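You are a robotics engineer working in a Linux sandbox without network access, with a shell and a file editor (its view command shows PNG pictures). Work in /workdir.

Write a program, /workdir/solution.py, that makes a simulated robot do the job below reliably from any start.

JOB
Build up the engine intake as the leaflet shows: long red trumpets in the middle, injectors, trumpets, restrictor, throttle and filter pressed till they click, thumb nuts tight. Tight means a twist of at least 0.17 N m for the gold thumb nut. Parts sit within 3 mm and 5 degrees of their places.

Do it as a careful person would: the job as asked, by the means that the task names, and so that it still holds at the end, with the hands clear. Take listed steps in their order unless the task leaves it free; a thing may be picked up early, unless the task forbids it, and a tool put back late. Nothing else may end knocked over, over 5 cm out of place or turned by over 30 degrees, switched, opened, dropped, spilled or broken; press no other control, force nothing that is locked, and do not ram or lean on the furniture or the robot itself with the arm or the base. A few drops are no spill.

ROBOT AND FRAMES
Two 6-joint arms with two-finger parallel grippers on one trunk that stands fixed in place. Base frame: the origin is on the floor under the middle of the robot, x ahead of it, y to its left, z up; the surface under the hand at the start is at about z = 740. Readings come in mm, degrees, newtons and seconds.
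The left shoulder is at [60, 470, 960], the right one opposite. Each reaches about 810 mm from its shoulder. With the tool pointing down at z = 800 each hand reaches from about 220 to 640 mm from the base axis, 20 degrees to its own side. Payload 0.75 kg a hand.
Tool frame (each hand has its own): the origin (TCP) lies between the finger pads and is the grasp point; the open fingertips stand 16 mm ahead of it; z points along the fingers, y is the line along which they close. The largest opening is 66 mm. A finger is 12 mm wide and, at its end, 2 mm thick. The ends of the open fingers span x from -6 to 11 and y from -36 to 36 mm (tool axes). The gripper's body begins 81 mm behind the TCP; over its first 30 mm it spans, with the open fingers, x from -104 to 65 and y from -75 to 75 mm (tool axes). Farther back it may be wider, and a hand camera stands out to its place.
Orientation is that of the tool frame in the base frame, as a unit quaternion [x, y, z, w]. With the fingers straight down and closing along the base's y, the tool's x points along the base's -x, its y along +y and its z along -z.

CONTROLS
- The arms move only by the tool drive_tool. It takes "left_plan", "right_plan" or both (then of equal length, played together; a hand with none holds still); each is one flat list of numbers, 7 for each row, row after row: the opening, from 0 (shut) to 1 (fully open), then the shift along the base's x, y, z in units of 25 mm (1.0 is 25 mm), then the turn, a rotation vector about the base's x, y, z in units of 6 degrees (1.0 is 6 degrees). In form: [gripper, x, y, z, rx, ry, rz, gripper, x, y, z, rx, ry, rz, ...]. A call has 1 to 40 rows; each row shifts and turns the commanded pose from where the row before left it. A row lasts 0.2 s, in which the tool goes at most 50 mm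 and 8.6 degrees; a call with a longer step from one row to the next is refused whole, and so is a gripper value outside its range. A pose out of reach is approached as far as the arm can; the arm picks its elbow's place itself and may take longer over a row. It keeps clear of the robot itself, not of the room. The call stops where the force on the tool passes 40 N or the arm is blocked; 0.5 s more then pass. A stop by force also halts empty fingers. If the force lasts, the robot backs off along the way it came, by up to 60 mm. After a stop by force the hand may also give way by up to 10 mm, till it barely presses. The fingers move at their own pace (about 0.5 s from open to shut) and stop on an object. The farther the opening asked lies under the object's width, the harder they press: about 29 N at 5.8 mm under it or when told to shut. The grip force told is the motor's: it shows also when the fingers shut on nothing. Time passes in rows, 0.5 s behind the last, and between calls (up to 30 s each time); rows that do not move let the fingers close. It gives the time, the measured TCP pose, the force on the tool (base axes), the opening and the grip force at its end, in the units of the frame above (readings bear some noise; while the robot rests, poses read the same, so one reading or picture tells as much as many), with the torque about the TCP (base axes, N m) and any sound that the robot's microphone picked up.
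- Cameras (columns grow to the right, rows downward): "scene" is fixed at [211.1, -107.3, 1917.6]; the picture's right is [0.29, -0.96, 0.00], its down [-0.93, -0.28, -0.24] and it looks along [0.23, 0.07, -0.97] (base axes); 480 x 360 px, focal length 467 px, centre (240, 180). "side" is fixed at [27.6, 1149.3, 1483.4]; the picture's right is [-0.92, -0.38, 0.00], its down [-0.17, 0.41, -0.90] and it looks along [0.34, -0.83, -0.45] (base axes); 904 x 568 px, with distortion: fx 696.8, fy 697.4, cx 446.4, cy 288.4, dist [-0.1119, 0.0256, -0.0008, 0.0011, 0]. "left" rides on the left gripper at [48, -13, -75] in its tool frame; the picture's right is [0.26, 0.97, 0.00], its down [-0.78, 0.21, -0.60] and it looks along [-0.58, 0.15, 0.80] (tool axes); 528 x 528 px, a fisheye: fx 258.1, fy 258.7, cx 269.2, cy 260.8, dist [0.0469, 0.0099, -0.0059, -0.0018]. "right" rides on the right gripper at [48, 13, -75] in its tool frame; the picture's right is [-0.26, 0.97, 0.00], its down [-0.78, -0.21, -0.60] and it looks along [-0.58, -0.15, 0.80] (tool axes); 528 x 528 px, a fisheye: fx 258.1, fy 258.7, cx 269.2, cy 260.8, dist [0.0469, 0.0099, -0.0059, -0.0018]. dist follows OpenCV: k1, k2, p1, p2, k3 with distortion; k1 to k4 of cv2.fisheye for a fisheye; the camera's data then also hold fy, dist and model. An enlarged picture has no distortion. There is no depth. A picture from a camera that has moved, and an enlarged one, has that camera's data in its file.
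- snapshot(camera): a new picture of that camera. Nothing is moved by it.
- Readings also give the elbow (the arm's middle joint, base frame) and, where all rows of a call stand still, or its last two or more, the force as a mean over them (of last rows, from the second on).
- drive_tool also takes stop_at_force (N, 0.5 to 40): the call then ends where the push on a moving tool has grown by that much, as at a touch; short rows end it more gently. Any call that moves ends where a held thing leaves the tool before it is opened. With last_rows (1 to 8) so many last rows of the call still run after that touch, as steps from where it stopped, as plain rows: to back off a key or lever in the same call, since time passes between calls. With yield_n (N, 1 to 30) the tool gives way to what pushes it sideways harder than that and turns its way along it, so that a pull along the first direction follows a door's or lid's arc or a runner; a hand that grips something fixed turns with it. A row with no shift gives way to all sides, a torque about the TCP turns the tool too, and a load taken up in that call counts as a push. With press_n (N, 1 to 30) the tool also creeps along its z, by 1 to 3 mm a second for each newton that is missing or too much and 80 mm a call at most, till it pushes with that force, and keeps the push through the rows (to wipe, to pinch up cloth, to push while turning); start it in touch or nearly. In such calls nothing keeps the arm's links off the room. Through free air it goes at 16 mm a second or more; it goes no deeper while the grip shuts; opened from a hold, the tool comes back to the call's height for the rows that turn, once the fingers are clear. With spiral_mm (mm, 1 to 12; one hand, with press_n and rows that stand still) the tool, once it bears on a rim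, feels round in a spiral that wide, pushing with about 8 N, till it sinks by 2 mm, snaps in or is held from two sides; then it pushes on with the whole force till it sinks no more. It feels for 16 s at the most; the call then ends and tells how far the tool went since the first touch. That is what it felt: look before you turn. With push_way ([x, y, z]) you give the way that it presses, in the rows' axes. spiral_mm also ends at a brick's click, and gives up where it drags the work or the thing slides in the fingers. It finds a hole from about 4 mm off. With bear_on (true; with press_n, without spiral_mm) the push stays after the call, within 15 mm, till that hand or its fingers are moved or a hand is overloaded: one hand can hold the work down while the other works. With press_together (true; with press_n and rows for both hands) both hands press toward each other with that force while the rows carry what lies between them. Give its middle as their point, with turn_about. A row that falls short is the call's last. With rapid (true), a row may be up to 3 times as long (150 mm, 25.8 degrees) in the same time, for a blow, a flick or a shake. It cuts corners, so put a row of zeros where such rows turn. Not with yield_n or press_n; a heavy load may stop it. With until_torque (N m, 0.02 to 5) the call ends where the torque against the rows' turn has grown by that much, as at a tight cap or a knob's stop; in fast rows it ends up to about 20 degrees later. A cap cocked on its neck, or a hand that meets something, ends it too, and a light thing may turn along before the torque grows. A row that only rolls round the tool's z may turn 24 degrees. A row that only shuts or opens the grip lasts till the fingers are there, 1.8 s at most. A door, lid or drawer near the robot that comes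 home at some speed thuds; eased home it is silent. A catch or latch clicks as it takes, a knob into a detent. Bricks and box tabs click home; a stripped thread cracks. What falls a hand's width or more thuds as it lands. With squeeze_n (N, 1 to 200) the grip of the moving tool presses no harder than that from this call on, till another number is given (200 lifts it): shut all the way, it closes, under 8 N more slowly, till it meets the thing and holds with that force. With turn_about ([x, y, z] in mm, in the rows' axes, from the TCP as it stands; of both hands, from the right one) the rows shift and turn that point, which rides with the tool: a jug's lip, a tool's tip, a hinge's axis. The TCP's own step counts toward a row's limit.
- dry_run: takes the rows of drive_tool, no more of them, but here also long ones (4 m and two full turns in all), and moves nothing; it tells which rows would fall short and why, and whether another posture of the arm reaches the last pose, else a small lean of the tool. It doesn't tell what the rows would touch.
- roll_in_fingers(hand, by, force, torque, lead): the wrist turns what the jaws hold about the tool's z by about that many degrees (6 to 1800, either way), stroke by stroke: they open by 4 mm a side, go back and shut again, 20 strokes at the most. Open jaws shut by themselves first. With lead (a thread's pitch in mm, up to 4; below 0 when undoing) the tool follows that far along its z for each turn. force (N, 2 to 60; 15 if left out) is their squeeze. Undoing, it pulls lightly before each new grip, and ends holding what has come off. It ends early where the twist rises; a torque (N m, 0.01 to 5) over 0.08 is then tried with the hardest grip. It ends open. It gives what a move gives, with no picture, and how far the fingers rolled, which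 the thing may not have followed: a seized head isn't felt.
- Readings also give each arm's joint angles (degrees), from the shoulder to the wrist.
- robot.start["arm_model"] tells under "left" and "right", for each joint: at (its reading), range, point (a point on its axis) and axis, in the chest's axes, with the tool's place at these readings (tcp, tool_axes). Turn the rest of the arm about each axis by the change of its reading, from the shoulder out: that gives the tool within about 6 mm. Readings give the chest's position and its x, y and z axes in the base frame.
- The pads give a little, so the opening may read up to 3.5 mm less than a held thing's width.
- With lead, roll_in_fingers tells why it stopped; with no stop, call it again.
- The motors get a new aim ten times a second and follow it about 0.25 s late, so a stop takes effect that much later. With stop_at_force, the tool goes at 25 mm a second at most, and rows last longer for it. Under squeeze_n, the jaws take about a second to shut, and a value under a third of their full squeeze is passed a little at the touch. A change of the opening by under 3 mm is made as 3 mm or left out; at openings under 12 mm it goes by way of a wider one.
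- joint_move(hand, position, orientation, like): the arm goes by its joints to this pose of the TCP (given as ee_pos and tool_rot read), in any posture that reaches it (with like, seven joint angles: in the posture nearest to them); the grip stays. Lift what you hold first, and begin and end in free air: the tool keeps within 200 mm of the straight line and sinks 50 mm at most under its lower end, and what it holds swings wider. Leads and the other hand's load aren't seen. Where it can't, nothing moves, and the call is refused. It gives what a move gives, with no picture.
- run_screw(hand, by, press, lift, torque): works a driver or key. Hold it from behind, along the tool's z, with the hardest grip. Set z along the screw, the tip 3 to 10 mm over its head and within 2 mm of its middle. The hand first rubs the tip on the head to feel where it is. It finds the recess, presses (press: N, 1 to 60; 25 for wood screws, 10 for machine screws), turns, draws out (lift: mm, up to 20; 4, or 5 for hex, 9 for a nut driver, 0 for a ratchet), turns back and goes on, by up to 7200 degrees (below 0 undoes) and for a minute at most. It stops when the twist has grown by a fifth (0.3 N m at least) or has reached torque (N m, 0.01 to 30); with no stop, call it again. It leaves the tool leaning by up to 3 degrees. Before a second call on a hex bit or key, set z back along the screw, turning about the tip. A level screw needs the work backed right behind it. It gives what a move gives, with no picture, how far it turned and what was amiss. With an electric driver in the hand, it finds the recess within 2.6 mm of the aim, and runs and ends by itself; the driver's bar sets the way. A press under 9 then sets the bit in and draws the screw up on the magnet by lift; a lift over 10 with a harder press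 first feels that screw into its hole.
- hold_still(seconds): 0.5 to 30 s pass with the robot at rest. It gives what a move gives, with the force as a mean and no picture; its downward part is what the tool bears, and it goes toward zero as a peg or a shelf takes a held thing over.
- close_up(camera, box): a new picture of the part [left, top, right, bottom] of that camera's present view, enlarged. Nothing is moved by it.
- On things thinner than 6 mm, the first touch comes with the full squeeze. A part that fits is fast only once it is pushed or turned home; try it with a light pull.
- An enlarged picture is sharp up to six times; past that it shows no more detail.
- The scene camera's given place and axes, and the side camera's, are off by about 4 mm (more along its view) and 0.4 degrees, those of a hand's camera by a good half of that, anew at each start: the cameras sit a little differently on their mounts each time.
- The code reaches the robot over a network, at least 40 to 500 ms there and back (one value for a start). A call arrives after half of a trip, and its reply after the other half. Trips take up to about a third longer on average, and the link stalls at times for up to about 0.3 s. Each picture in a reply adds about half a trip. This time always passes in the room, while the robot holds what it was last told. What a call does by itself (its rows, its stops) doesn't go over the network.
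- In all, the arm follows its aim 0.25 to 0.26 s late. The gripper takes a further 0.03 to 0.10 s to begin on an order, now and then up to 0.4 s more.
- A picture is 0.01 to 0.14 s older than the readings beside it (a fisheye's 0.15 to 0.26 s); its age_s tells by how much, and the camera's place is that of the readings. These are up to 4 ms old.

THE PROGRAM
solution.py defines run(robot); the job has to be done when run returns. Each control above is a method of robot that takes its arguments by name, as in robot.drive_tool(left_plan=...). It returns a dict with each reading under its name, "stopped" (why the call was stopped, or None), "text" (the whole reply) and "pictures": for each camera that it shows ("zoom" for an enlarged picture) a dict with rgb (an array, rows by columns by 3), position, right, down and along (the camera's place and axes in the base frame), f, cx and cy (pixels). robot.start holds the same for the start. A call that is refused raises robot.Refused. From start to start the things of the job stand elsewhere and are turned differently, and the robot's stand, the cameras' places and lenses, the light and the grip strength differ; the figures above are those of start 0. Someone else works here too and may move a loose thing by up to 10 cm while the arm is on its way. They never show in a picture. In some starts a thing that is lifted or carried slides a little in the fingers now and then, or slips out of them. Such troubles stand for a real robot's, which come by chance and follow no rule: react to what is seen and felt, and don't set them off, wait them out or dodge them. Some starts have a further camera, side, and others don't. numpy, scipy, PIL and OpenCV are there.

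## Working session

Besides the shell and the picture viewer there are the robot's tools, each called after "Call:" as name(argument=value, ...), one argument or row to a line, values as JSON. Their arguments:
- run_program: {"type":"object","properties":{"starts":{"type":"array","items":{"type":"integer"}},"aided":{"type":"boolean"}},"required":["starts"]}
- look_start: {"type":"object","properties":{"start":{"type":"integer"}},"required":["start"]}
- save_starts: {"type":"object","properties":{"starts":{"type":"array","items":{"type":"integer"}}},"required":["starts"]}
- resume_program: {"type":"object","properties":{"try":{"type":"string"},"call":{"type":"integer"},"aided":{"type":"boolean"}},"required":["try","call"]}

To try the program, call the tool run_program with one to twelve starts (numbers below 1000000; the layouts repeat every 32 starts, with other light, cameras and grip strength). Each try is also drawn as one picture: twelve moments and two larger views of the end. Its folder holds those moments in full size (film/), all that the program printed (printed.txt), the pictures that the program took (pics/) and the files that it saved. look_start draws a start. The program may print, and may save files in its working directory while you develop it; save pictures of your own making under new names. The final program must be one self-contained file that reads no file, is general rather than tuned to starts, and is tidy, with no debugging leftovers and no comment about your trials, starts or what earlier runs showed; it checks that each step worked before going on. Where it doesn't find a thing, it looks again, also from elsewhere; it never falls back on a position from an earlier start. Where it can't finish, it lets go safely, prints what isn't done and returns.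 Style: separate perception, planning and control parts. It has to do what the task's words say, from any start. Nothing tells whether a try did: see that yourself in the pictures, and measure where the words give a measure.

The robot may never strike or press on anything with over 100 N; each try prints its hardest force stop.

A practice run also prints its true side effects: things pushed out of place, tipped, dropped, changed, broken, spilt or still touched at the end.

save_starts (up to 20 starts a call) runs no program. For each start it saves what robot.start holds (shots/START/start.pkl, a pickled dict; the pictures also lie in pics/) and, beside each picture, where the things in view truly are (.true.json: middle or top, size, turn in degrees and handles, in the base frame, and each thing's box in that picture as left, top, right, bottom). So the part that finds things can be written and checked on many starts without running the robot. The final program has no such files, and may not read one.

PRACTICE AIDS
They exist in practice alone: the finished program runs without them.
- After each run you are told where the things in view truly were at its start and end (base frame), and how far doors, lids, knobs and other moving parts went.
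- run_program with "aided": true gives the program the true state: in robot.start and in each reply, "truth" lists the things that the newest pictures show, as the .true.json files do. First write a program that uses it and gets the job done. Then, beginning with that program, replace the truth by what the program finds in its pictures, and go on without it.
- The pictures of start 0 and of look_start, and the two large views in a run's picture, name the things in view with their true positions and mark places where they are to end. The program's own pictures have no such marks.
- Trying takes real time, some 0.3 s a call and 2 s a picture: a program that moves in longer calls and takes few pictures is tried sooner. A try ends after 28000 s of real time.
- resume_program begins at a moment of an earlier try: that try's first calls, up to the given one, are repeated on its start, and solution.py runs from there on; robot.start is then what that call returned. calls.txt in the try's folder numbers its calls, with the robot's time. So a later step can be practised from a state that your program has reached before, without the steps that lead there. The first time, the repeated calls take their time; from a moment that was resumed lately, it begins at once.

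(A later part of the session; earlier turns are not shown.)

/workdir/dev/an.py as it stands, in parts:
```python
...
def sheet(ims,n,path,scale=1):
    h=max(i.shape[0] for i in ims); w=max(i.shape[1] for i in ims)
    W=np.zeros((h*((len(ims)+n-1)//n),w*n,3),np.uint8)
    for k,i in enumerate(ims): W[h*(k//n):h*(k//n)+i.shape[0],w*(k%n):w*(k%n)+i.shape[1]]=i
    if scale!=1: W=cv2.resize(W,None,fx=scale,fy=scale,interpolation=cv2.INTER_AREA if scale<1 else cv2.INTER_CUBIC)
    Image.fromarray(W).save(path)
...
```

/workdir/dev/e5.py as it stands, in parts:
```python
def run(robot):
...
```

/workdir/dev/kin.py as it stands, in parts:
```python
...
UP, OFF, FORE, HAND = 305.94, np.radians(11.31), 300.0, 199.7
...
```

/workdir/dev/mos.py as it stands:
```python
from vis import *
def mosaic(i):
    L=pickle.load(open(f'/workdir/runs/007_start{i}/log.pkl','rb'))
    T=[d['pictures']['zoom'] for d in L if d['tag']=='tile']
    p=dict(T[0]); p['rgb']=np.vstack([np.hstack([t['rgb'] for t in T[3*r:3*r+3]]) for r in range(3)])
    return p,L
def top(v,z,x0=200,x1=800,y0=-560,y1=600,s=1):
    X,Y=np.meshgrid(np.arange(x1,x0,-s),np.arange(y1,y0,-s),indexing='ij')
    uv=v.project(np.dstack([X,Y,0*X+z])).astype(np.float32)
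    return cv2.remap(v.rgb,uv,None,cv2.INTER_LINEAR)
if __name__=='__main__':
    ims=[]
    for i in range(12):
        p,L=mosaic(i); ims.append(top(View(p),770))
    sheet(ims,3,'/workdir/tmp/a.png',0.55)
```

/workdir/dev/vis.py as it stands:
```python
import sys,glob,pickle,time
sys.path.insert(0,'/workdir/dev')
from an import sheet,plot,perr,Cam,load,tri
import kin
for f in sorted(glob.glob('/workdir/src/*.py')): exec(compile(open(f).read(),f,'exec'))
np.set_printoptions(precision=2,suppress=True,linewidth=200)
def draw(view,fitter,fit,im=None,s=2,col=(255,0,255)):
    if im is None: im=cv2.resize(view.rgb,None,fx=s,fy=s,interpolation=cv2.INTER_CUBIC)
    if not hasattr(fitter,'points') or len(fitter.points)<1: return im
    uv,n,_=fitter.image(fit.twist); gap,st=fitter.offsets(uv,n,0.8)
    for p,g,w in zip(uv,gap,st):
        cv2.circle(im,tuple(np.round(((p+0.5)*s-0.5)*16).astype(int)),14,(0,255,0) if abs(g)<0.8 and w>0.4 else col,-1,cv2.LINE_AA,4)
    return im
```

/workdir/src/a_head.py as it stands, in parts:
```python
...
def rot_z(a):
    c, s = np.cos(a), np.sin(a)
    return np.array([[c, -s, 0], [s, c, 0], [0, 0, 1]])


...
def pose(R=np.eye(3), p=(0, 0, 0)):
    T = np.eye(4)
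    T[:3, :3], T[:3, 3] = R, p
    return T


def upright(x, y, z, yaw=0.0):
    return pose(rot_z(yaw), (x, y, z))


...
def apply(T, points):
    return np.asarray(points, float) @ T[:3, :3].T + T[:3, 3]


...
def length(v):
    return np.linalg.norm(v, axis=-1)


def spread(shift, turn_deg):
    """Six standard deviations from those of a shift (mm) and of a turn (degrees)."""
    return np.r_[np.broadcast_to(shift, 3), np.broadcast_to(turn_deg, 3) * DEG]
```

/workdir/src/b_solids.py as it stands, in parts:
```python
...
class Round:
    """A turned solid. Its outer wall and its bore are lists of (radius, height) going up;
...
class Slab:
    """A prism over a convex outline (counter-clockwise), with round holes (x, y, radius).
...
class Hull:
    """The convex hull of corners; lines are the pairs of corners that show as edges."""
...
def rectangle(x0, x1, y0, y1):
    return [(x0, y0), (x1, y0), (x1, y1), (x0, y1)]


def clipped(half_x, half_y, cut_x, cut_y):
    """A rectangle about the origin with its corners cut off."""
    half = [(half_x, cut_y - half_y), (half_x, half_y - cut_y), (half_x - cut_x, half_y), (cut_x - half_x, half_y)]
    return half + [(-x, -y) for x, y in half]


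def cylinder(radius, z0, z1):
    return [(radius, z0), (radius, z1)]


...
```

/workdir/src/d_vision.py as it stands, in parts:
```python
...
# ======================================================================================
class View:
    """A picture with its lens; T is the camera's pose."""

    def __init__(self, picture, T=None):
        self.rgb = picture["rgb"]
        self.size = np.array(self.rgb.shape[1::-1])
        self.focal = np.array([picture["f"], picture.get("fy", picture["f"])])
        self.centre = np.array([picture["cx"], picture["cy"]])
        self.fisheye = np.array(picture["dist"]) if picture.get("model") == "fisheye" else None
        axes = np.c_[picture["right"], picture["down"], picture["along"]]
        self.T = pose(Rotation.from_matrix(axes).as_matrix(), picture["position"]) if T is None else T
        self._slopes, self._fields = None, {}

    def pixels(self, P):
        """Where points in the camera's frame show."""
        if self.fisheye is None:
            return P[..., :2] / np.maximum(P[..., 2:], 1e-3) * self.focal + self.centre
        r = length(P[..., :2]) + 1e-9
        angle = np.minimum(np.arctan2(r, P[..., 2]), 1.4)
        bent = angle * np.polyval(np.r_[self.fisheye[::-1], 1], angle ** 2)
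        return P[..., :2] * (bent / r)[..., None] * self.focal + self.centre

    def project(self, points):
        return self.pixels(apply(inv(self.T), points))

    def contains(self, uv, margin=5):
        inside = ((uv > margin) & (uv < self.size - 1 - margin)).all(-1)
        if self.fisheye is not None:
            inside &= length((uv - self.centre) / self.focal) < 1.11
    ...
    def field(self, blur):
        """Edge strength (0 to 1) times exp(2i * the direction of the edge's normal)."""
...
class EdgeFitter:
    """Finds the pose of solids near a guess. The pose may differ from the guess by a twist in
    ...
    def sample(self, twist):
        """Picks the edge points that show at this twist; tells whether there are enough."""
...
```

View /workdir/tmp/a.png

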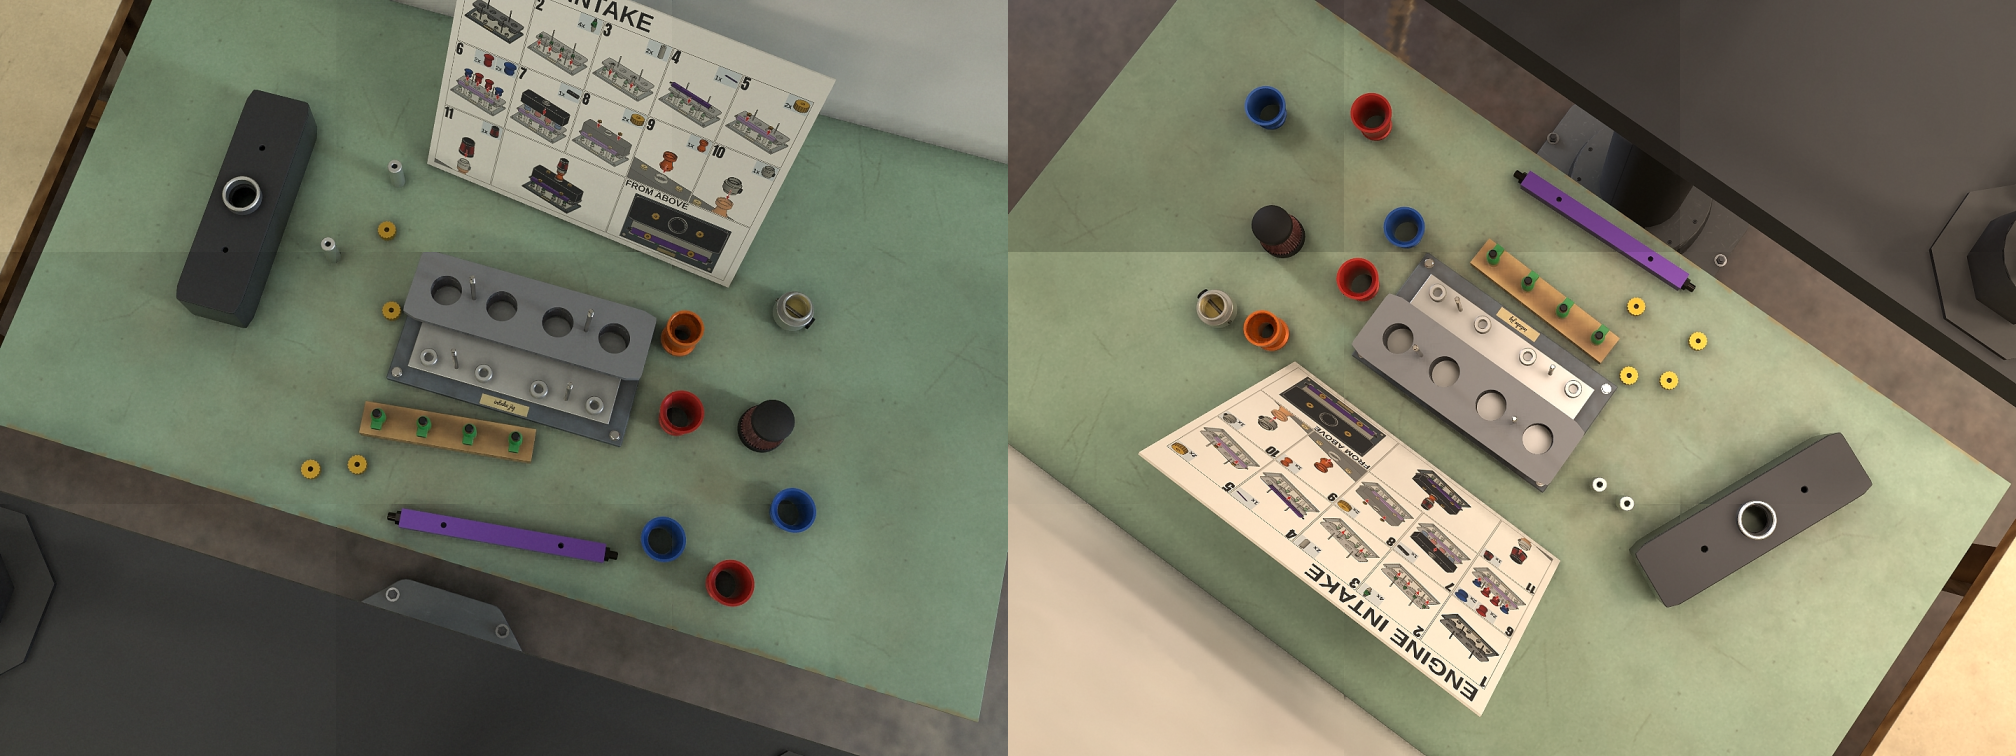

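```bash
cd /workdir/dev && python - <<'E'
from mos import *
from scipy.optimize import least_squares
for i,uv in ((5,[(1559-1008,560),(1294-1008,363),(1139-1008,453),(1481-1008,716)]),(0,[(428,163),(729,287),(835,80)])):
    p,L=mosaic(i); v=View(p); uv=np.array(uv)/0.7
    def f(x):
        C=np.array([[0,x[3]/2,2],[0,-x[3]/2,2],[x[4],-x[3]/2,x[5]],[x[4],x[3]/2,x[5]]])[:len(uv)]
        return (v.project(apply(upright(x[0],x[1],740,x[2]),C))-uv).ravel()
    s=least_squares(f,[700,0,0,400,150,250]); print(s.x,np.abs(s.fun).max())
E
```

```text
[652.23  17.59  -0.02 418.72 149.72 263.57] 1.2543229276758439
[710.1  -54.67  -0.13 419.64 155.21 253.08] 1.2789769243681803e-13
```

```bash
cd /workdir && cat > src/c_things.py <<'E'


class Kind:
    """What is known about a sort of thing. Its frame lies in the middle of its foot, turned as it
    is on the finished intake. period is the turn after which it looks the same (0 if round);
    paint is the range of its hue (degrees), saturation and value, which shows in a patch of the
    given half-widths at the given height."""

    def __init__(self, name, solids, count, paint, patch, period=0.0):
        self.name, self.solids, self.count, self.period = name, solids, count, period
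        self.paint, self.patch = paint, patch
        self.low = np.min([s.low for s in solids], 0)
        self.high = np.max([s.high for s in solids], 0)
        self.height = self.high[2]


def board(half_width, run, rise):
    corners = [(x, y, z) for x, z in ((0, 2), (run, rise), (run, 0)) for y in (-half_width, half_width)]
    return Hull(corners, [(0, 1), (0, 2), (1, 3), (2, 3)], sparse=2)


def trumpet(height):
    wall = [(18.3, 0), (18.3, 8), (21, 8), (21, 11), (19, 11), (19, height - 14), (21.5, height - 6),
            (26, height - 2), (26, height)]
    return [Round(wall, [(16, 0), (16, height - 14), (19.5, height - 4), (23.5, height)], [(26, height), (21, 11)])]


TABLE_Z = 740.0
CYLINDERS_Y = (-105, -35, 35, 105)
STUDS_Y = (-70, 70)
FRONT_X = -78.0
PLATE_Z, BOSS_Z, DECK_Z, FRONT_TIP_Z, REAR_TIP_Z = 12.0, 24.0, 54.0, 88.5, 128.5
RACK_SLOTS_Y, RACK_FLOOR_Z = (-82.5, -27.5, 27.5, 82.5), 7.0
GREY = (0, 360, 0.0, 0.2, 0.0, 1.0)

JIG = Kind("jig", [
    Slab(rectangle(-114, 50, -150, 150), 0, 5.5, levels=(), sparse=2),
    Slab(rectangle(-112.8, -99.2, -30, 30), 5, 6.3),
    Slab(rectangle(-94, 26, -128, 128), 5.5, PLATE_Z, sparse=2),
    Slab(clipped(44, 148, 5.3, 17.8), 45, DECK_Z, holes=[(0, y, 19) for y in CYLINDERS_Y], sparse=2),
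    *[Round(cylinder(23, PLATE_Z, 45), cylinder(19, PLATE_Z, 45), at=(0, y), outline=False) for y in CYLINDERS_Y],
    *[Round([(11, PLATE_Z), (11, BOSS_Z - 1), (10, BOSS_Z)], [(5.3, PLATE_Z), (5.3, BOSS_Z - 0.8), (6, BOSS_Z)],
            [(11, PLATE_Z), (5.3, BOSS_Z - 0.8)], at=(FRONT_X, y)) for y in CYLINDERS_Y],
    *[Round(cylinder(2.85, PLATE_Z, FRONT_TIP_Z), at=(FRONT_X, y)) for y in STUDS_Y],
    *[Round(cylinder(2.85, DECK_Z, REAR_TIP_Z), at=(0, y)) for y in STUDS_Y],
], 1, GREY, (70, 140, 35), 2 * np.pi)
LEAFLET = Kind("leaflet", [board(210, 149, 259)], 1, (0, 360, 0.0, 0.3, 0.55, 1.0), (80, 200, 0), 2 * np.pi)
RACK = Kind("rack", [
    Slab(rectangle(-20, 20, -105, 105), 0, 15.5, sparse=1.5),
    *[Round(cylinder(8, 15.5, 27), at=(0, y), outline=False) for y in RACK_SLOTS_Y],
], 1, (22, 48, 0.35, 0.75, 0.25, 1.0), (20, 105, 15), np.pi)
INJECTOR = Kind("injector", [
    Round([(4.5, 0), (4.5, 18), (8, 20), (8, 41), (5.5, 45), (5, 45), (5, 53)], rings=[(5, 53), (8, 41)]),
    Slab(rectangle(-16, -6, -5, 5), 28, 37, levels=(28, 37)),
], 4, (105, 160, 0.5, 1.0, 0.1, 1.0), (8, 8, 36), 2 * np.pi)
PILLAR = Kind("pillar", [Round(cylinder(9, 0, 46), cylinder(3.3, 0, 46), [(9, 46), (3.3, 46), (9, 0)])],
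              2, (0, 360, 0.0, 0.17, 0.3, 1.0), (8, 8, 42))
RAIL = Kind("fuel rail", [
    Slab(rectangle(-11, 11, -122, 122), 0, 18, holes=[(0, y, 3.5) for y in STUDS_Y], levels=(0, 18)),
    Slab(rectangle(-7, 7, -138, 138), 2, 16, levels=()),
], 1, (250, 300, 0.35, 1.0, 0.1, 1.0), (11, 122, 16), np.pi)
NUT = Kind("thumb nut", [Round(cylinder(11.3, 0, 13), cylinder(3.2, 0, 13), [(11.3, 13), (3.2, 13), (11.3, 0)])],
           4, (36, 62, 0.52, 1.0, 0.25, 1.0), (9, 9, 12))
SHORT = Kind("short trumpet", trumpet(36), 2, (195, 240, 0.5, 1.0, 0.08, 1.0), (24, 24, 30))
LONG = Kind("long trumpet", trumpet(50), 2, (-16, 12, 0.62, 1.0, 0.15, 1.0), (24, 24, 44))
COVER = Kind("plenum cover", [
    Slab(clipped(41, 145, 5, 17), 0, 63, holes=[(0, y, 3.5) for y in STUDS_Y], sparse=2),
    Round(cylinder(23, 63, 76), cylinder(18.3, 63, 76), [(23, 76), (18.3, 76), (23, 63)]),
], 1, (0, 360, 0.0, 0.22, 0.0, 0.5), (41, 145, 55), np.pi)
RESTRICTOR = Kind("restrictor", [
    Round([(17.7, 0), (17.7, 8), (21.5, 8), (21.5, 12), (18, 12), (12.5, 38), (21.5, 47), (21.5, 58)],
          [(14, 0), (10, 38), (18, 47), (18, 58)], [(21.5, 58), (18, 58), (21.5, 12)]),
], 1, (13, 34, 0.75, 1.0, 0.25, 1.0), (20, 20, 50))
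THROTTLE = Kind("throttle", [
    Round([(17.7, 0), (17.7, 9), (22.5, 9), (22.5, 30), (17.7, 30), (17.7, 40)], cylinder(15, 0, 40),
          [(17.7, 40), (15, 40), (22.5, 30)]),
    Slab(rectangle(-8, 8, -28, -22), 11, 27, levels=()),
], 1, (0, 110, 0.0, 0.2, 0.25, 1.0), (22, 22, 33), 2 * np.pi)
FILTER = Kind("air filter", [
    Round([(28, 0), (28, 12), (27, 12), (23, 51), (24, 51), (24, 60), (12, 64)], rings=[(28, 0), (28, 12), (24, 60)]),
], 1, (-60, 40, 0.0, 0.7, 0.0, 0.4), (24, 24, 50))


class Thing(Body):
    """A thing in the room."""

    def __init__(self, kind, T):
        super().__init__(kind.solids, T)
        self.kind = kind
E
cat > src/e_survey.py <<'E'


# ======================================================================================
# Perception: the table as the scene camera shows it
# ======================================================================================
WORK_AREA = (215, 780, -560, 560)
MAP_STEP = 2.0


def painted(rgb, paint):
    """Which pixels have a colour in the given ranges."""
    hsv = cv2.cvtColor(rgb.astype(np.float32) / 255, cv2.COLOR_RGB2HSV)
    hue = (hsv[..., 0] - paint[0]) % 360 <= paint[1] - paint[0]
    return hue & (hsv[..., 1] >= paint[2]) & (hsv[..., 1] <= paint[3]) & (hsv[..., 2] >= paint[4]) & (hsv[..., 2] <= paint[5])


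def bounding_corners(body):
    boxes = [np.array(list(itertools.product(*zip(s.low, s.high)))) for s in body.solids]
    return [apply(body.T, s.corners if isinstance(s, Hull) else box) for s, box in zip(body.solids, boxes)]


class Survey:
    """Finds things that stand on the table in a picture from above."""

    def __init__(self, view):
        self.view = view
        self.grid = np.dstack(np.meshgrid(np.arange(*WORK_AREA[:2], MAP_STEP), np.arange(*WORK_AREA[2:], MAP_STEP), indexing="ij"))
        self.smooth = cv2.GaussianBlur(view.rgb, (0, 0), 0.8)

    def from_above(self, image, height):
        points = np.dstack([self.grid, np.full(self.grid.shape[:2], TABLE_Z + height)])
        return cv2.remap(image, self.view.project(points).astype(np.float32), None, cv2.INTER_NEAREST)

    def free_of(self, bodies):
        """A picture that is 1 wherever none of the bodies shows."""
        free = np.ones(self.view.rgb.shape[:2], np.uint8)
        for body in bodies:
            for corners in bounding_corners(body):
                cv2.fillConvexPoly(free, cv2.convexHull(self.view.project(corners).astype(np.int32)), 0)
        return free

    def patches(self, kind, known, most):
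        """The poses at which the kind's colour fills its patch best, and how much of it."""
        half_x, half_y, height = kind.patch
        colour = painted(self.from_above(self.smooth, height), kind.paint) & (self.from_above(self.free_of(known), height) > 0)
        long = half_y > 1.5 * half_x
        yaws = np.arange(-90, 90, 5) * DEG if long and kind.period == np.pi else np.zeros(1)
        side = np.arange(-np.ceil(1.5 * half_y / MAP_STEP), 1.5 * half_y / MAP_STEP + 1) * MAP_STEP
        offsets = np.dstack(np.meshgrid(side, side, indexing="ij"))
        shares = []
        for yaw in yaws:
            x, y = np.abs(offsets @ rot_z(yaw)[:2, :2]).transpose(2, 0, 1)
            outside = np.maximum(x - half_x, y - half_y) if long else np.hypot(x, y) - half_x
            inner, rim = outside <= 0, (outside > 6) & (outside < 12)
            shares.append(cv2.filter2D(colour.astype(np.float32), -1, inner / inner.sum() - 0.6 * rim / max(rim.sum(), 1),
                                       borderType=cv2.BORDER_CONSTANT))
        share, turn = np.max(shares, 0), np.argmax(shares, 0)
        for _ in range(most):
            at = np.unravel_index(share.argmax(), share.shape)
            if share[at] < 0.12:
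                break
            yield upright(*self.grid[at], TABLE_Z, yaws[turn[at]]), share[at]
            share[length(self.grid - self.grid[at]) < 2.2 * half_x] = 0

    def fit(self, kind, guess, shift, turn_deg, known):
        sigma = spread((shift, shift, 0.3), (0, 0, turn_deg))
        return EdgeFitter(self.view, kind.solids, guess, sigma, hiders=known).run()

    def find(self, kind, known, count):
        """Up to `count` things of a kind that are not among the known ones."""
        shift, turn_deg = {JIG: (14, 2), LEAFLET: (25, 7)}.get(kind, (4, 2.5 if kind.period == np.pi else 0))
        found = []
        for guess, share in self.patches(kind, known, count + 2):
            fit = self.fit(kind, guess @ pose(p=(*(-(kind.low + kind.high)[:2] / 2 * (kind in (JIG, LEAFLET))), 0)), shift, turn_deg, known)
            found.append((fit.support * min(share, 0.6), fit, share))
        found.sort(key=lambda entry: -entry[0])
        self.trace = [(round(f.support, 2), round(float(s), 2)) for _, f, s in found]
        return [Thing(kind, fit.T) for _, fit, _ in found[:count] if fit.support > 0.3]
E
cat > dev/s1.py <<'E'
from mos import *
import json
def overlay(v,things,im=None,s=1):
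    im=v.rgb.copy() if im is None else im
    for t in things:
        F=EdgeFitter(v,t.solids,t.T,np.ones(6),step=1.5)
        if F.sample(np.zeros(6)):
            for p in v.project(apply(t.T,F.points)): cv2.circle(im,tuple(np.round(((p+.5)*s-.5)*16).astype(int)),6,(255,0,255),-1,cv2.LINE_AA,4)
    return im
if __name__=='__main__':
  ims=[]
  for i in map(int,sys.argv[1:]):
    p,L=mosaic(i); v=View(p); v.centre-=.5; S=Survey(v); known=[]; t0=time.time(); print('start',i)
    for kind in (JIG,LEAFLET,RAIL,RACK,COVER,SHORT,LONG,RESTRICTOR,FILTER,THROTTLE,NUT,PILLAR):
        t=time.time(); f=S.find(kind,known,kind.count); known+=f
        print('  ',kind.name,len(f),[(float(a),b) for a,b in S.trace],'%.1f'%(time.time()-t))
    w=View(p); w.rgb=overlay(v,known); ims.append(top(w,760,210,760,-520,520))
  sheet(ims,2,'/workdir/tmp/a.png',0.95)
E
cd dev && python s1.py 0 5 8 10
```

```text
start 0
   jig 0 [(0.11, 0.66), (0.1, 0.71), (0.08, 0.69)] 1.0
   leaflet 1 [(0.55, 0.19), (0.45, 0.23), (0.38, 0.13)] 0.2
   fuel rail 1 [(0.71, 0.9), (0.55, 0.8), (0.53, 0.8)] 0.4
   rack 1 [(0.96, 0.77), (0.68, 0.58), (0.67, 0.59)] 0.3
   plenum cover 0 [(0.18, 0.72), (0.17, 0.74), (0.08, 0.79)] 0.4
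   short trumpet 2 [(0.92, 0.59), (0.87, 0.67)] 0.1
   long trumpet 2 [(0.9, 0.64), (0.88, 0.61)] 0.1
   restrictor 1 [(0.71, 0.6)] 0.1
   air filter 0 [(0.18, 0.77), (0.13, 0.72), (0.12, 0.72)] 0.2
   throttle 0 [(0.13, 0.82), (0.1, 0.71), (0.1, 0.76)] 0.1
   thumb nut 4 [(0.77, 0.93), (0.75, 0.93), (0.74, 0.93), (0.74, 0.93), (0.44, 0.64), (0.25, 0.16)] 0.2
   pillar 1 [(0.4, 0.95), (0.22, 0.98), (0.2, 0.95), (0.12, 0.96)] 0.1
start 5
   jig 1 [(0.76, 0.71), (0.08, 0.56), (0.1, 0.33)] 0.9
   leaflet 1 [(0.55, 0.67), (0.45, 0.69), (0.41, 0.61)] 0.3
   fuel rail 1 [(0.96, 0.91), (0.76, 0.8), (0.76, 0.82)] 0.5
   rack 1 [(0.89, 0.8), (0.61, 0.64), (0.6, 0.6)] 0.4
   plenum cover 1 [(0.54, 0.76), (0.19, 0.5), (0.09, 0.45)] 0.5
   short trumpet 2 [(0.9, 0.73), (0.89, 0.58)] 0.1
   long trumpet 2 [(0.9, 0.72), (0.9, 0.66)] 0.1
   restrictor 1 [(0.7, 0.73)] 0.1
   air filter 1 [(0.51, 0.86), (0.17, 0.75), (0.07, 0.75)] 0.2
   throttle 0 [(0.13, 0.82), (0.08, 0.75), (0.03, 0.66)] 0.2
   thumb nut 4 [(0.83, 0.93), (0.82, 0.96), (0.82, 0.94), (0.8, 0.96), (0.33, 0.74)] 0.2
   pillar 2 [(0.59, 0.84), (0.54, 0.84), (0.11, 0.84), (0.06, 0.95)] 0.2
start 8
   jig 0 [(0.08, 0.69), (0.08, 0.65), (0.08, 0.65)] 0.7
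   leaflet 1 [(0.76, 0.59), (0.49, 0.47), (0.46, 0.28)] 0.2
   fuel rail 1 [(0.92, 0.98), (0.72, 0.86), (0.72, 0.86)] 0.4
   rack 1 [(0.79, 0.81), (0.58, 0.63), (0.58, 0.6)] 0.3
   plenum cover 0 [(0.19, 0.79), (0.14, 0.78), (0.1, 0.7)] 0.4
   short trumpet 2 [(0.95, 0.59), (0.82, 0.71)] 0.1
   long trumpet 2 [(0.92, 0.63), (0.84, 0.65)] 0.1
   restrictor 1 [(0.57, 0.67)] 0.1
   air filter 1 [(0.51, 0.92), (0.2, 0.7), (0.19, 0.7)] 0.2
   throttle 0 [(0.17, 0.89), (0.09, 0.72), (0.09, 0.73)] 0.1
   thumb nut 4 [(0.78, 0.94), (0.77, 0.96), (0.77, 0.97), (0.68, 0.96), (0.39, 0.55)] 0.1
   pillar 1 [(0.31, 0.83), (0.24, 0.85), (0.09, 0.83), (0.07, 0.84)] 0.1
start 10
   jig 0 [(0.22, 0.68), (0.08, 0.76), (0.07, 0.73)] 0.7
   leaflet 1 [(0.61, 0.49), (0.45, 0.46), (0.34, 0.66)] 0.2
   fuel rail 1 [(0.95, 0.91), (0.74, 0.8), (0.74, 0.8)] 0.4
   rack 1 [(0.85, 0.8), (0.58, 0.6), (0.57, 0.62)] 0.3
   plenum cover 0 [(0.17, 0.72), (0.06, 0.65), (0.04, 0.7)] 0.4
   short trumpet 2 [(0.9, 0.77), (0.89, 0.77)] 0.1
   long trumpet 2 [(0.91, 0.62), (0.86, 0.6), (0.12, 0.17)] 0.1
   restrictor 1 [(0.71, 0.52), (0.2, 0.27)] 0.1
   air filter 0 [(0.14, 0.76), (0.09, 0.77), (0.06, 0.81)] 0.2
   throttle 0 [(0.12, 0.71), (0.12, 0.7), (0.07, 0.73)] 0.1
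   thumb nut 4 [(0.81, 0.93), (0.8, 0.96), (0.79, 0.97), (0.79, 0.96), (0.29, 0.35)] 0.1
   pillar 0 [(0.1, 0.95), (0.09, 0.98), (0.09, 0.95), (0.08, 0.97)] 0.1
```

View /workdir/tmp/a.png

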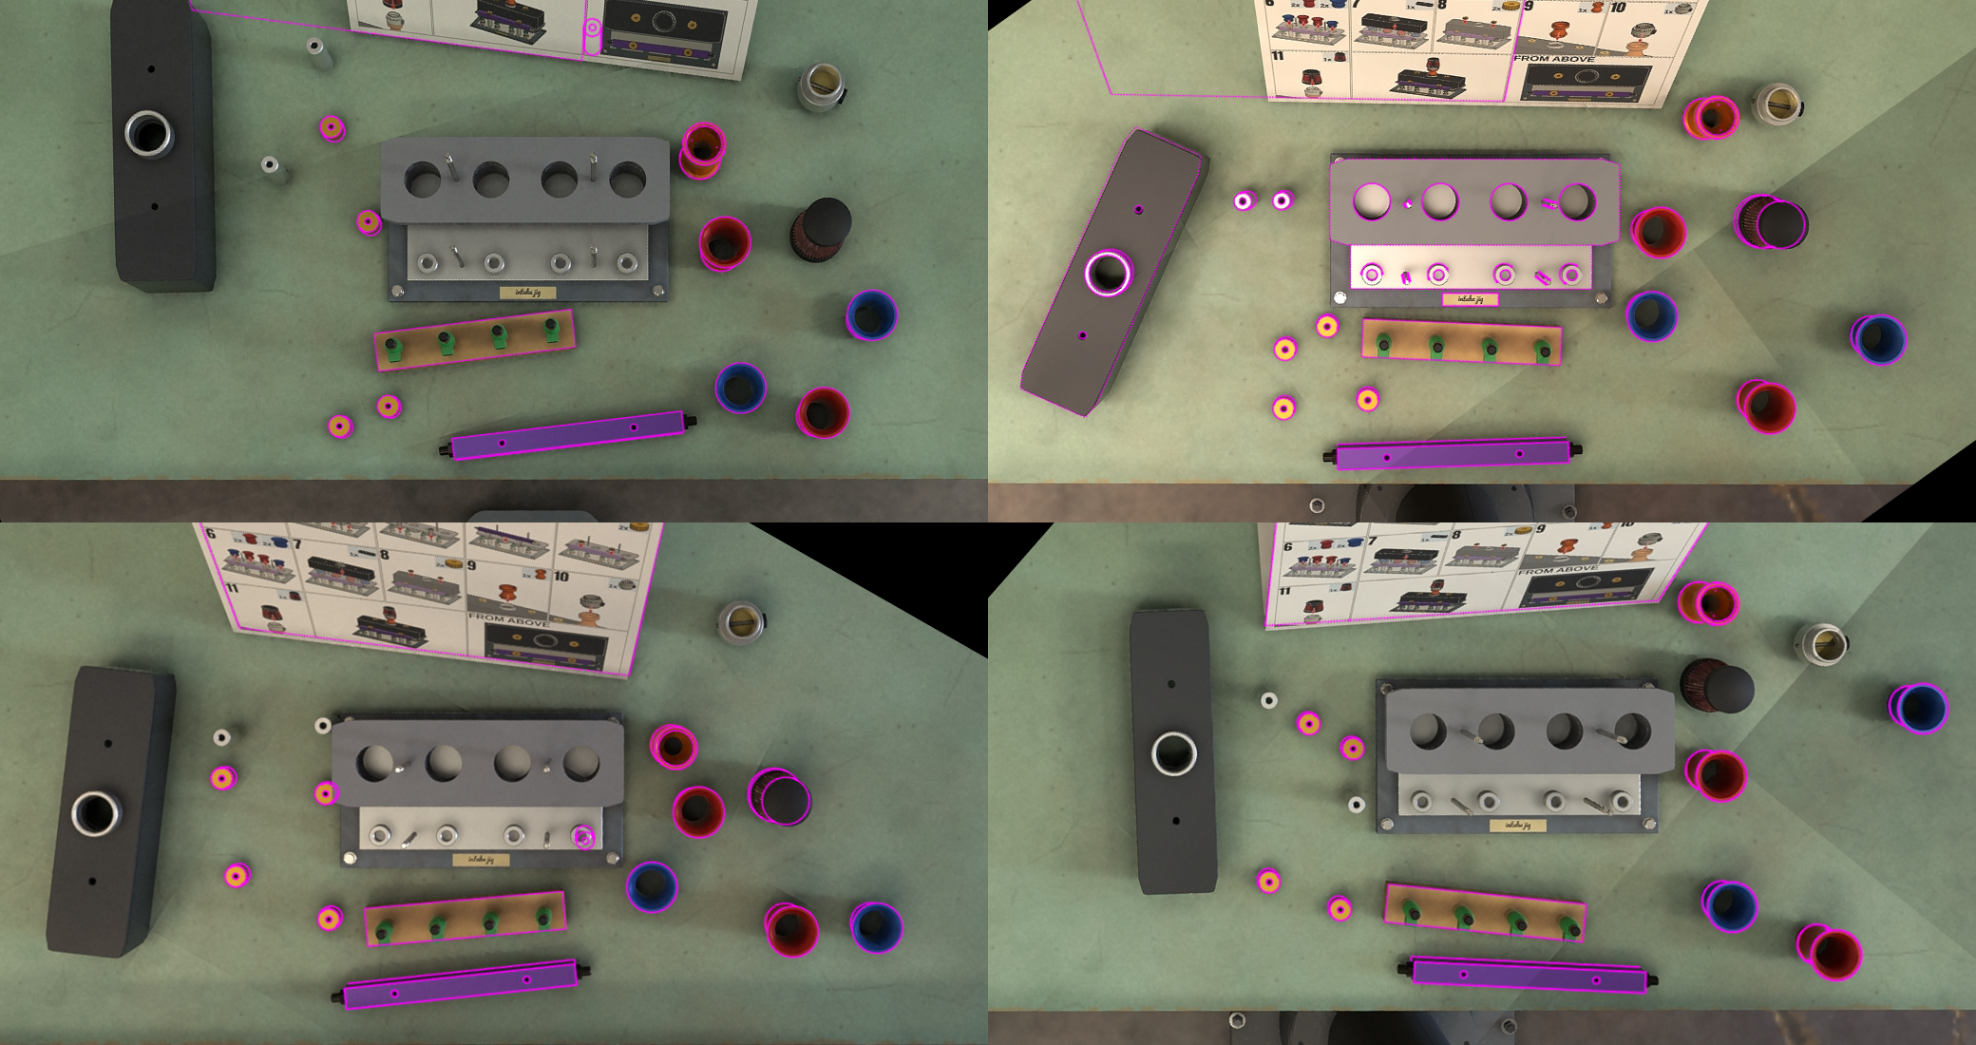

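```bash
cd /workdir && python - <<'E'
import re
s=open('/workdir/src/c_things.py').read()
s=s.replace('''    paint is the range of its hue (degrees), saturation and value, which shows in a patch of the
    given half-widths at the given height."""

    def __init__(self, name, solids, count, paint, patch, period=0.0):
        self.name, self.solids, self.count, self.period = name, solids, count, period
        self.paint, self.patch = paint, patch
''','''    face is the height of the edges that show best from above; paint, if it has a colour, is the
    range of its hue (degrees) and its least saturation."""

    def __init__(self, name, solids, count, face, paint=None, period=0.0):
        self.name, self.solids, self.count = name, solids, count
        self.face, self.paint, self.period = face, paint, period
''')
for a,b in [("GREY = (0, 360, 0.0, 0.2, 0.0, 1.0)\n",""),("1, GREY, (70, 140, 35), 2 * np.pi","1, DECK_Z, period=2 * np.pi"),("1, (0, 360, 0.0, 0.3, 0.55, 1.0), (80, 200, 0), 2 * np.pi","1, 2, period=2 * np.pi"),
("(22, 48, 0.35, 0.75, 0.25, 1.0), (20, 105, 15)","15.5, (20, 50, 0.3)"),("(105, 160, 0.5, 1.0, 0.1, 1.0), (8, 8, 36)","53, (105, 160, 0.5)"),
("(0, 360, 0.0, 0.17, 0.3, 1.0), (8, 8, 42)","46"),("(250, 300, 0.35, 1.0, 0.1, 1.0), (11, 122, 16)","18, (250, 300, 0.35)"),("(36, 62, 0.52, 1.0, 0.25, 1.0), (9, 9, 12)","13, (34, 64, 0.5)"),
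("(195, 240, 0.5, 1.0, 0.08, 1.0), (24, 24, 30)","36, (195, 240, 0.45)"),("(-16, 12, 0.62, 1.0, 0.15, 1.0), (24, 24, 44)","50, (-16, 12, 0.6)"),("(0, 360, 0.0, 0.22, 0.0, 0.5), (41, 145, 55), np.pi","63, period=np.pi"),
("(13, 34, 0.75, 1.0, 0.25, 1.0), (20, 20, 50)","58, (12, 34, 0.7)"),("(0, 110, 0.0, 0.2, 0.25, 1.0), (22, 22, 33), 2 * np.pi","40, period=2 * np.pi"),("(-60, 40, 0.0, 0.7, 0.0, 0.4), (24, 24, 50)","60")]:
    assert a in s,a
    s=s.replace(a,b)
open('/workdir/src/c_things.py','w').write(s)
E
cat > src/e_survey.py <<'E'


# ======================================================================================
# Perception: the table as the scene camera shows it
# ======================================================================================
WORK_AREA = np.array([[200.0, -600.0], [820.0, 600.0]])
LOOKING_DOWN = np.array([[0.0, -1.0, 0.0], [-1.0, 0.0, 0.0], [0.0, 0.0, -1.0]])


def painted(rgb, paint):
    """Which pixels have a hue in the given range and at least the given saturation."""
    hue, saturation, _ = cv2.split(cv2.cvtColor(rgb.astype(np.float32) / 255, cv2.COLOR_RGB2HSV))
    return ((hue - paint[0]) % 360 <= paint[1] - paint[0]) & (saturation >= paint[2])


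def plan_view(tiles, mm_per_pixel=0.8):
    """Joins enlarged pictures of one camera into a picture that looks straight down."""
    T = pose(LOOKING_DOWN, tiles[0].T[:3, 3])
    focal = (T[2, 3] - TABLE_Z) / mm_per_pixel
    spanned = apply(inv(T), [(*corner, TABLE_Z + z) for corner in WORK_AREA for z in (0, 80)])
    spanned = spanned[:, :2] / spanned[:, 2:] * focal
    width, height = np.ptp(spanned, axis=0).astype(int) // 2 * 2
    view = View(np.zeros((height, width, 3), np.uint8), T, (focal, focal), -spanned.min(0))
    for tile in tiles:
        warp = tile.matrix() @ tile.T[:3, :3].T @ LOOKING_DOWN @ np.linalg.inv(view.matrix())
        warped = lambda image, how: cv2.warpPerspective(image, warp, (width, height), flags=how | cv2.WARP_INVERSE_MAP)
        inside = warped(np.pad(np.ones(tile.size[::-1] - 4, np.uint8), 2), cv2.INTER_NEAREST) > 0
        view.rgb[inside] = warped(tile.rgb, cv2.INTER_CUBIC)[inside]
    return view


def bounding_corners(body):
    boxes = [np.array(list(itertools.product(*zip(s.low, s.high)))) for s in body.solids]
    return [apply(body.T, s.corners if isinstance(s, Hull) else box) for s, box in zip(body.solids, boxes)]


class Survey:
    """Finds things that stand on the table in a picture that looks straight down."""

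    def __init__(self, view):
        self.view = view
        self.field = view.field(2.0)[::2, ::2]
        self.colours = cv2.GaussianBlur(view.rgb, (0, 0), 0.8)[::2, ::2]

    def clear_of(self, bodies):
        """Which cells show none of the bodies."""
        clear = np.ones(self.field.shape, np.uint8)
        for body in bodies:
            for corners in bounding_corners(body):
                cv2.fillConvexPoly(clear, cv2.convexHull((self.view.project(corners) / 2).astype(np.int32)), 0)
        return clear

    def stencil(self, kind, yaw):
        """The edges of the kind's face, as they would show in the field, and the area within them."""
        below = upright(*self.view.T[:2, 3], TABLE_Z, yaw)
        points, tangents = (np.vstack(a) for a in zip(*[e for s in kind.solids for e in s.edges(1000 * UP, 1.0)]))
        level = np.abs(points[:, 2] - kind.face) < 1
        cells = np.round((self.view.project(apply(below, points[level])) - self.view.centre) / 2).astype(int)
        along = tangents[level] @ below[:3, :3].T @ LOOKING_DOWN
        half = np.abs(cells).max(0)
        edges, area = np.zeros(2 * half[::-1] + 1, np.complex64), np.zeros(2 * half[::-1] + 1, np.float32)
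        np.add.at(edges, tuple((cells + half).T[::-1]), (along[:, 1] - 1j * along[:, 0]) ** 2 / len(cells))
        cv2.fillConvexPoly(area, cv2.convexHull((cells + half).astype(np.int32)), 1)
        return edges, area / area.sum()

    def guesses(self, kind, known, most):
        """The poses at which the kind's face fits best."""
        slide = lambda image, stencil: cv2.filter2D(np.float32(image), -1, np.float32(stencil), borderType=cv2.BORDER_CONSTANT)
        yaws = np.arange(-90, 90, 3) * DEG if kind.period == np.pi else np.arange(-8, 9, 2) * DEG if kind is JIG else [0.0]
        colour = None if kind.paint is None else painted(self.colours, kind.paint)
        scores = []
        for yaw in yaws:
            edges, area = self.stencil(kind, yaw)
            score = slide(self.field.real, edges.real) + slide(self.field.imag, edges.imag)
            scores.append(score if colour is None else score * np.minimum(slide(colour, area) * 3, 1))
        score, turn = np.max(scores, 0) * self.clear_of(known), np.argmax(scores, 0)
        for _ in range(most):
            row, column = np.unravel_index(score.argmax(), score.shape)
            if score[row, column] < 0.08:
                break
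            ray = LOOKING_DOWN @ np.r_[(2 * np.array([column, row]) - self.view.centre) / self.view.focal, 1]
            place = self.view.T[:3, 3] + ray * (self.view.T[2, 3] - TABLE_Z - kind.face)
            yield upright(*place[:2], TABLE_Z, yaws[turn[row, column]])
            cv2.circle(score, (int(column), int(row)), int(kind.high[0]), 0, -1)

    def find(self, kind, known, count):
        """Up to `count` things of a kind that are not among the known ones."""
        sigma = spread((2, 2, 0.5), (0, 0, 1.5 if kind.high[1] > 100 else 0))
        fits = [EdgeFitter(self.view, kind.solids, guess, sigma, hiders=known).run(1)
                for guess in self.guesses(kind, known, count + 3)]
        fits.sort(key=lambda fit: -fit.support)
        self.trace = [round(float(f.support), 2) for f in fits]
        return [Thing(kind, fit.T) for fit in fits[:count] if fit.support > 0.3]

    def find_leaflet(self, jig):
        """The leaflet is fitted to the border of the green table top, so that its print doesn't count."""
        red, green, blue = cv2.split(cv2.GaussianBlur(self.view.rgb, (0, 0), 1.2).astype(np.float32) + 1)
        greenness = (2 * green - red - blue) / (red + green + blue)
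        grey = np.clip((greenness / np.median(greenness[green > 1]) - 0.45) * 400, 0, 120) + 60
        view = View(np.dstack([grey] * 3).astype(np.uint8), self.view.T, self.view.focal, self.view.centre)
        shown = lambda points: (points[:, 0] < WORK_AREA[1, 0] - 10) & (points[:, 2] < TABLE_Z + 150)
        fit = EdgeFitter(view, LEAFLET.solids, jig.T @ pose(p=(150, 0, 0)), spread((35, 35, 0.5), (0, 0, 7)), keep=shown).run(6)
        self.trace = [round(float(fit.support), 2)]
        return Thing(LEAFLET, fit.T)
E
python - <<'E'
s=open('/workdir/src/d_vision.py').read()
a=s.index('class View:'); b=s.index('    def pixels')
s=s[:a]+'''class View:
    """A picture with its lens; T is the camera's pose."""

    def __init__(self, rgb, T, focal, centre, fisheye=None):
        self.rgb, self.T, self.fisheye = rgb, T, fisheye
        self.focal, self.centre = np.array(focal, float), np.array(centre, float)
        self.size = np.array(rgb.shape[1::-1])
        self._slopes, self._fields = None, {}

    @classmethod
    def of(cls, picture):
        """The view of a picture as the robot gives it."""
        axes = Rotation.from_matrix(np.c_[picture["right"], picture["down"], picture["along"]]).as_matrix()
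        fisheye = np.array(picture["dist"]) if picture.get("model") == "fisheye" else None
        centre = np.array([picture["cx"], picture["cy"]]) - (0.5 if fisheye is None else 0.0)
        return cls(picture["rgb"], pose(axes, picture["position"]), (picture["f"], picture.get("fy", picture["f"])), centre, fisheye)

    def matrix(self):
        return np.array([[self.focal[0], 0, self.centre[0]], [0, self.focal[1], self.centre[1]], [0, 0, 1]])

'''+s[b:]
open('/workdir/src/d_vision.py','w').write(s)
E
cat > dev/s1.py <<'E'
from mos import *
def overlay(v,things,im=None,s=1,hiders=()):
    im=cv2.resize(v.rgb,None,fx=s,fy=s,interpolation=cv2.INTER_CUBIC) if im is None else im
    for t in things:
        F=EdgeFitter(v,t.solids,t.T,np.ones(6),hiders=hiders)
        if F.sample(np.zeros(6)):
            for p in v.project(apply(t.T,F.points)): cv2.circle(im,tuple(np.round(((p+.5)*s-.5)*16).astype(int)),10,(255,0,255),-1,cv2.LINE_AA,4)
    return im
if __name__=='__main__':
  ims=[]
  for i in map(int,sys.argv[1:]):
    p,L=mosaic(i); t0=time.time(); v=plan_view([View.of(p)]); S=Survey(v); known=[]; out=[]
    for kind in (JIG,LEAFLET,RAIL,RACK,COVER,SHORT,LONG,RESTRICTOR,NUT,FILTER,THROTTLE,PILLAR):
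        f=S.find(kind,known,kind.count) if kind is not LEAFLET else [S.find_leaflet(known[0])]; known+=f
        out.append('%s %s'%(kind.name[:5],S.trace[:kind.count+1]))
    print(i,' '.join(out),'%.1fs'%(time.time()-t0))
    ims.append(overlay(v,known)); pickle.dump([(t.kind.name,t.T) for t in known],open(f'/workdir/tmp/lay{i}.pkl','wb'))
  sheet(ims,3,'/workdir/tmp/a.png',0.4)
E
cd dev && python s1.py 0 1 2 3 4 5 6 7 8 9 10 11
```

```text
0 jig [0.76, 0.36] leafl [0.92] fuel  [0.7, 0.55] rack [0.95, 0.82] plenu [0.71, 0.3] short [0.92, 0.86] long  [0.91, 0.88] restr [0.67, 0.13] thumb [0.74, 0.74, 0.73, 0.72, 0.42] air f [0.59, 0.23] throt [0.77, 0.16] pilla [0.66, 0.62, 0.55] 8.4s
1 jig [0.74, 0.24] leafl [0.75] fuel  [0.95, 0.78] rack [0.95, 0.73] plenu [0.66, 0.26] short [0.82, 0.77] long  [0.85, 0.81] restr [0.62, 0.14] thumb [0.72, 0.71, 0.71, 0.69, 0.3] air f [0.61, 0.25] throt [0.75, 0.14] pilla [0.55, 0.51, 0.16] 8.2s
2 jig [0.75, 0.36] leafl [0.92] fuel  [0.96, 0.79] rack [0.96, 0.73] plenu [0.68, 0.26] short [0.86, 0.84] long  [0.87, 0.84] restr [0.7] thumb [0.76, 0.75, 0.75, 0.75, 0.34] air f [0.62, 0.22] throt [0.76, 0.17] pilla [0.65, 0.53, 0.16] 8.5s
3 jig [0.75, 0.36] leafl [0.75] fuel  [0.96, 0.78] rack [0.97, 0.73] plenu [0.68, 0.23] short [0.89, 0.88] long  [0.89, 0.88] restr [0.67, 0.12] thumb [0.79, 0.73, 0.73, 0.72, 0.26] air f [0.63, 0.19] throt [0.76, 0.12] pilla [0.6, 0.57, 0.12] 8.3s
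4 jig [0.71, 0.36] leafl [0.74] fuel  [0.9, 0.75] rack [0.89, 0.72] plenu [0.66, 0.26] short [0.81, 0.79] long  [0.82, 0.8] restr [0.59, 0.13] thumb [0.7, 0.68, 0.67, 0.66, 0.27] air f [0.6, 0.22] throt [0.77, 0.18] pilla [0.63, 0.61, 0.16] 8.1s
5 jig [0.76, 0.35] leafl [0.97] fuel  [0.97, 0.79] rack [0.89, 0.64] plenu [0.53, 0.27] short [0.91, 0.87] long  [0.9, 0.89] restr [0.66] thumb [0.82, 0.81, 0.8, 0.78, 0.34] air f [0.6, 0.24] throt [0.71, 0.12] pilla [0.53, 0.48, 0.34] 8.2s
6 jig [0.67, 0.34] leafl [0.72] fuel  [0.69, 0.55] rack [0.91, 0.71] plenu [0.6, 0.25] short [0.95, 0.78] long  [0.86, 0.86] restr [0.53, 0.12] thumb [0.74, 0.71, 0.71, 0.71, 0.29] air f [0.51, 0.25] throt [0.71, 0.14] pilla [0.59, 0.49, 0.13] 8.3s
7 jig [0.76, 0.36] leafl [0.82] fuel  [0.95, 0.79] rack [0.81, 0.59] plenu [0.45, 0.28] short [0.94, 0.89] long  [0.9, 0.88] restr [0.61] thumb [0.8, 0.78, 0.77, 0.76, 0.39] air f [0.51, 0.31] throt [0.71, 0.22] pilla [0.48, 0.45, 0.24] 7.9s
8 jig [0.67, 0.35] leafl [0.76] fuel  [0.89, 0.77] rack [0.76, 0.62] plenu [0.63, 0.25] short [0.94, 0.8] long  [0.88, 0.81] restr [0.53] thumb [0.83, 0.8, 0.79, 0.75, 0.38] air f [0.4, 0.27] throt [0.65, 0.11] pilla [0.41, 0.36, 0.22] 8.0s
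9 jig [0.74, 0.35] leafl [0.76] fuel  [0.71, 0.55] rack [0.94, 0.71] plenu [0.64, 0.26] short [0.9, 0.9] long  [0.91, 0.88] restr [0.61] thumb [0.77, 0.76, 0.76, 0.7, 0.29] air f [0.54, 0.17] throt [0.75, 0.15] pilla [0.66, 0.61, 0.14] 8.4s
10 jig [0.82, 0.37] leafl [0.75] fuel  [0.95, 0.78] rack [0.85, 0.62] plenu [0.61, 0.22] short [0.88, 0.87, 0.15] long  [0.91, 0.86, 0.1] restr [0.6, 0.14] thumb [0.78, 0.77, 0.75, 0.74, 0.3] air f [0.63, 0.27] throt [0.73, 0.14] pilla [0.47, 0.44, 0.25] 8.3s
11 jig [0.71, 0.35] leafl [0.96] fuel  [0.92, 0.76] rack [0.92, 0.67] plenu [0.69, 0.28] short [0.8, 0.8] long  [0.87, 0.84] restr [0.71] thumb [0.71, 0.7, 0.7, 0.69, 0.41] air f [0.68, 0.23] throt [0.74, 0.16] pilla [0.67, 0.58, 0.16] 8.0s
```

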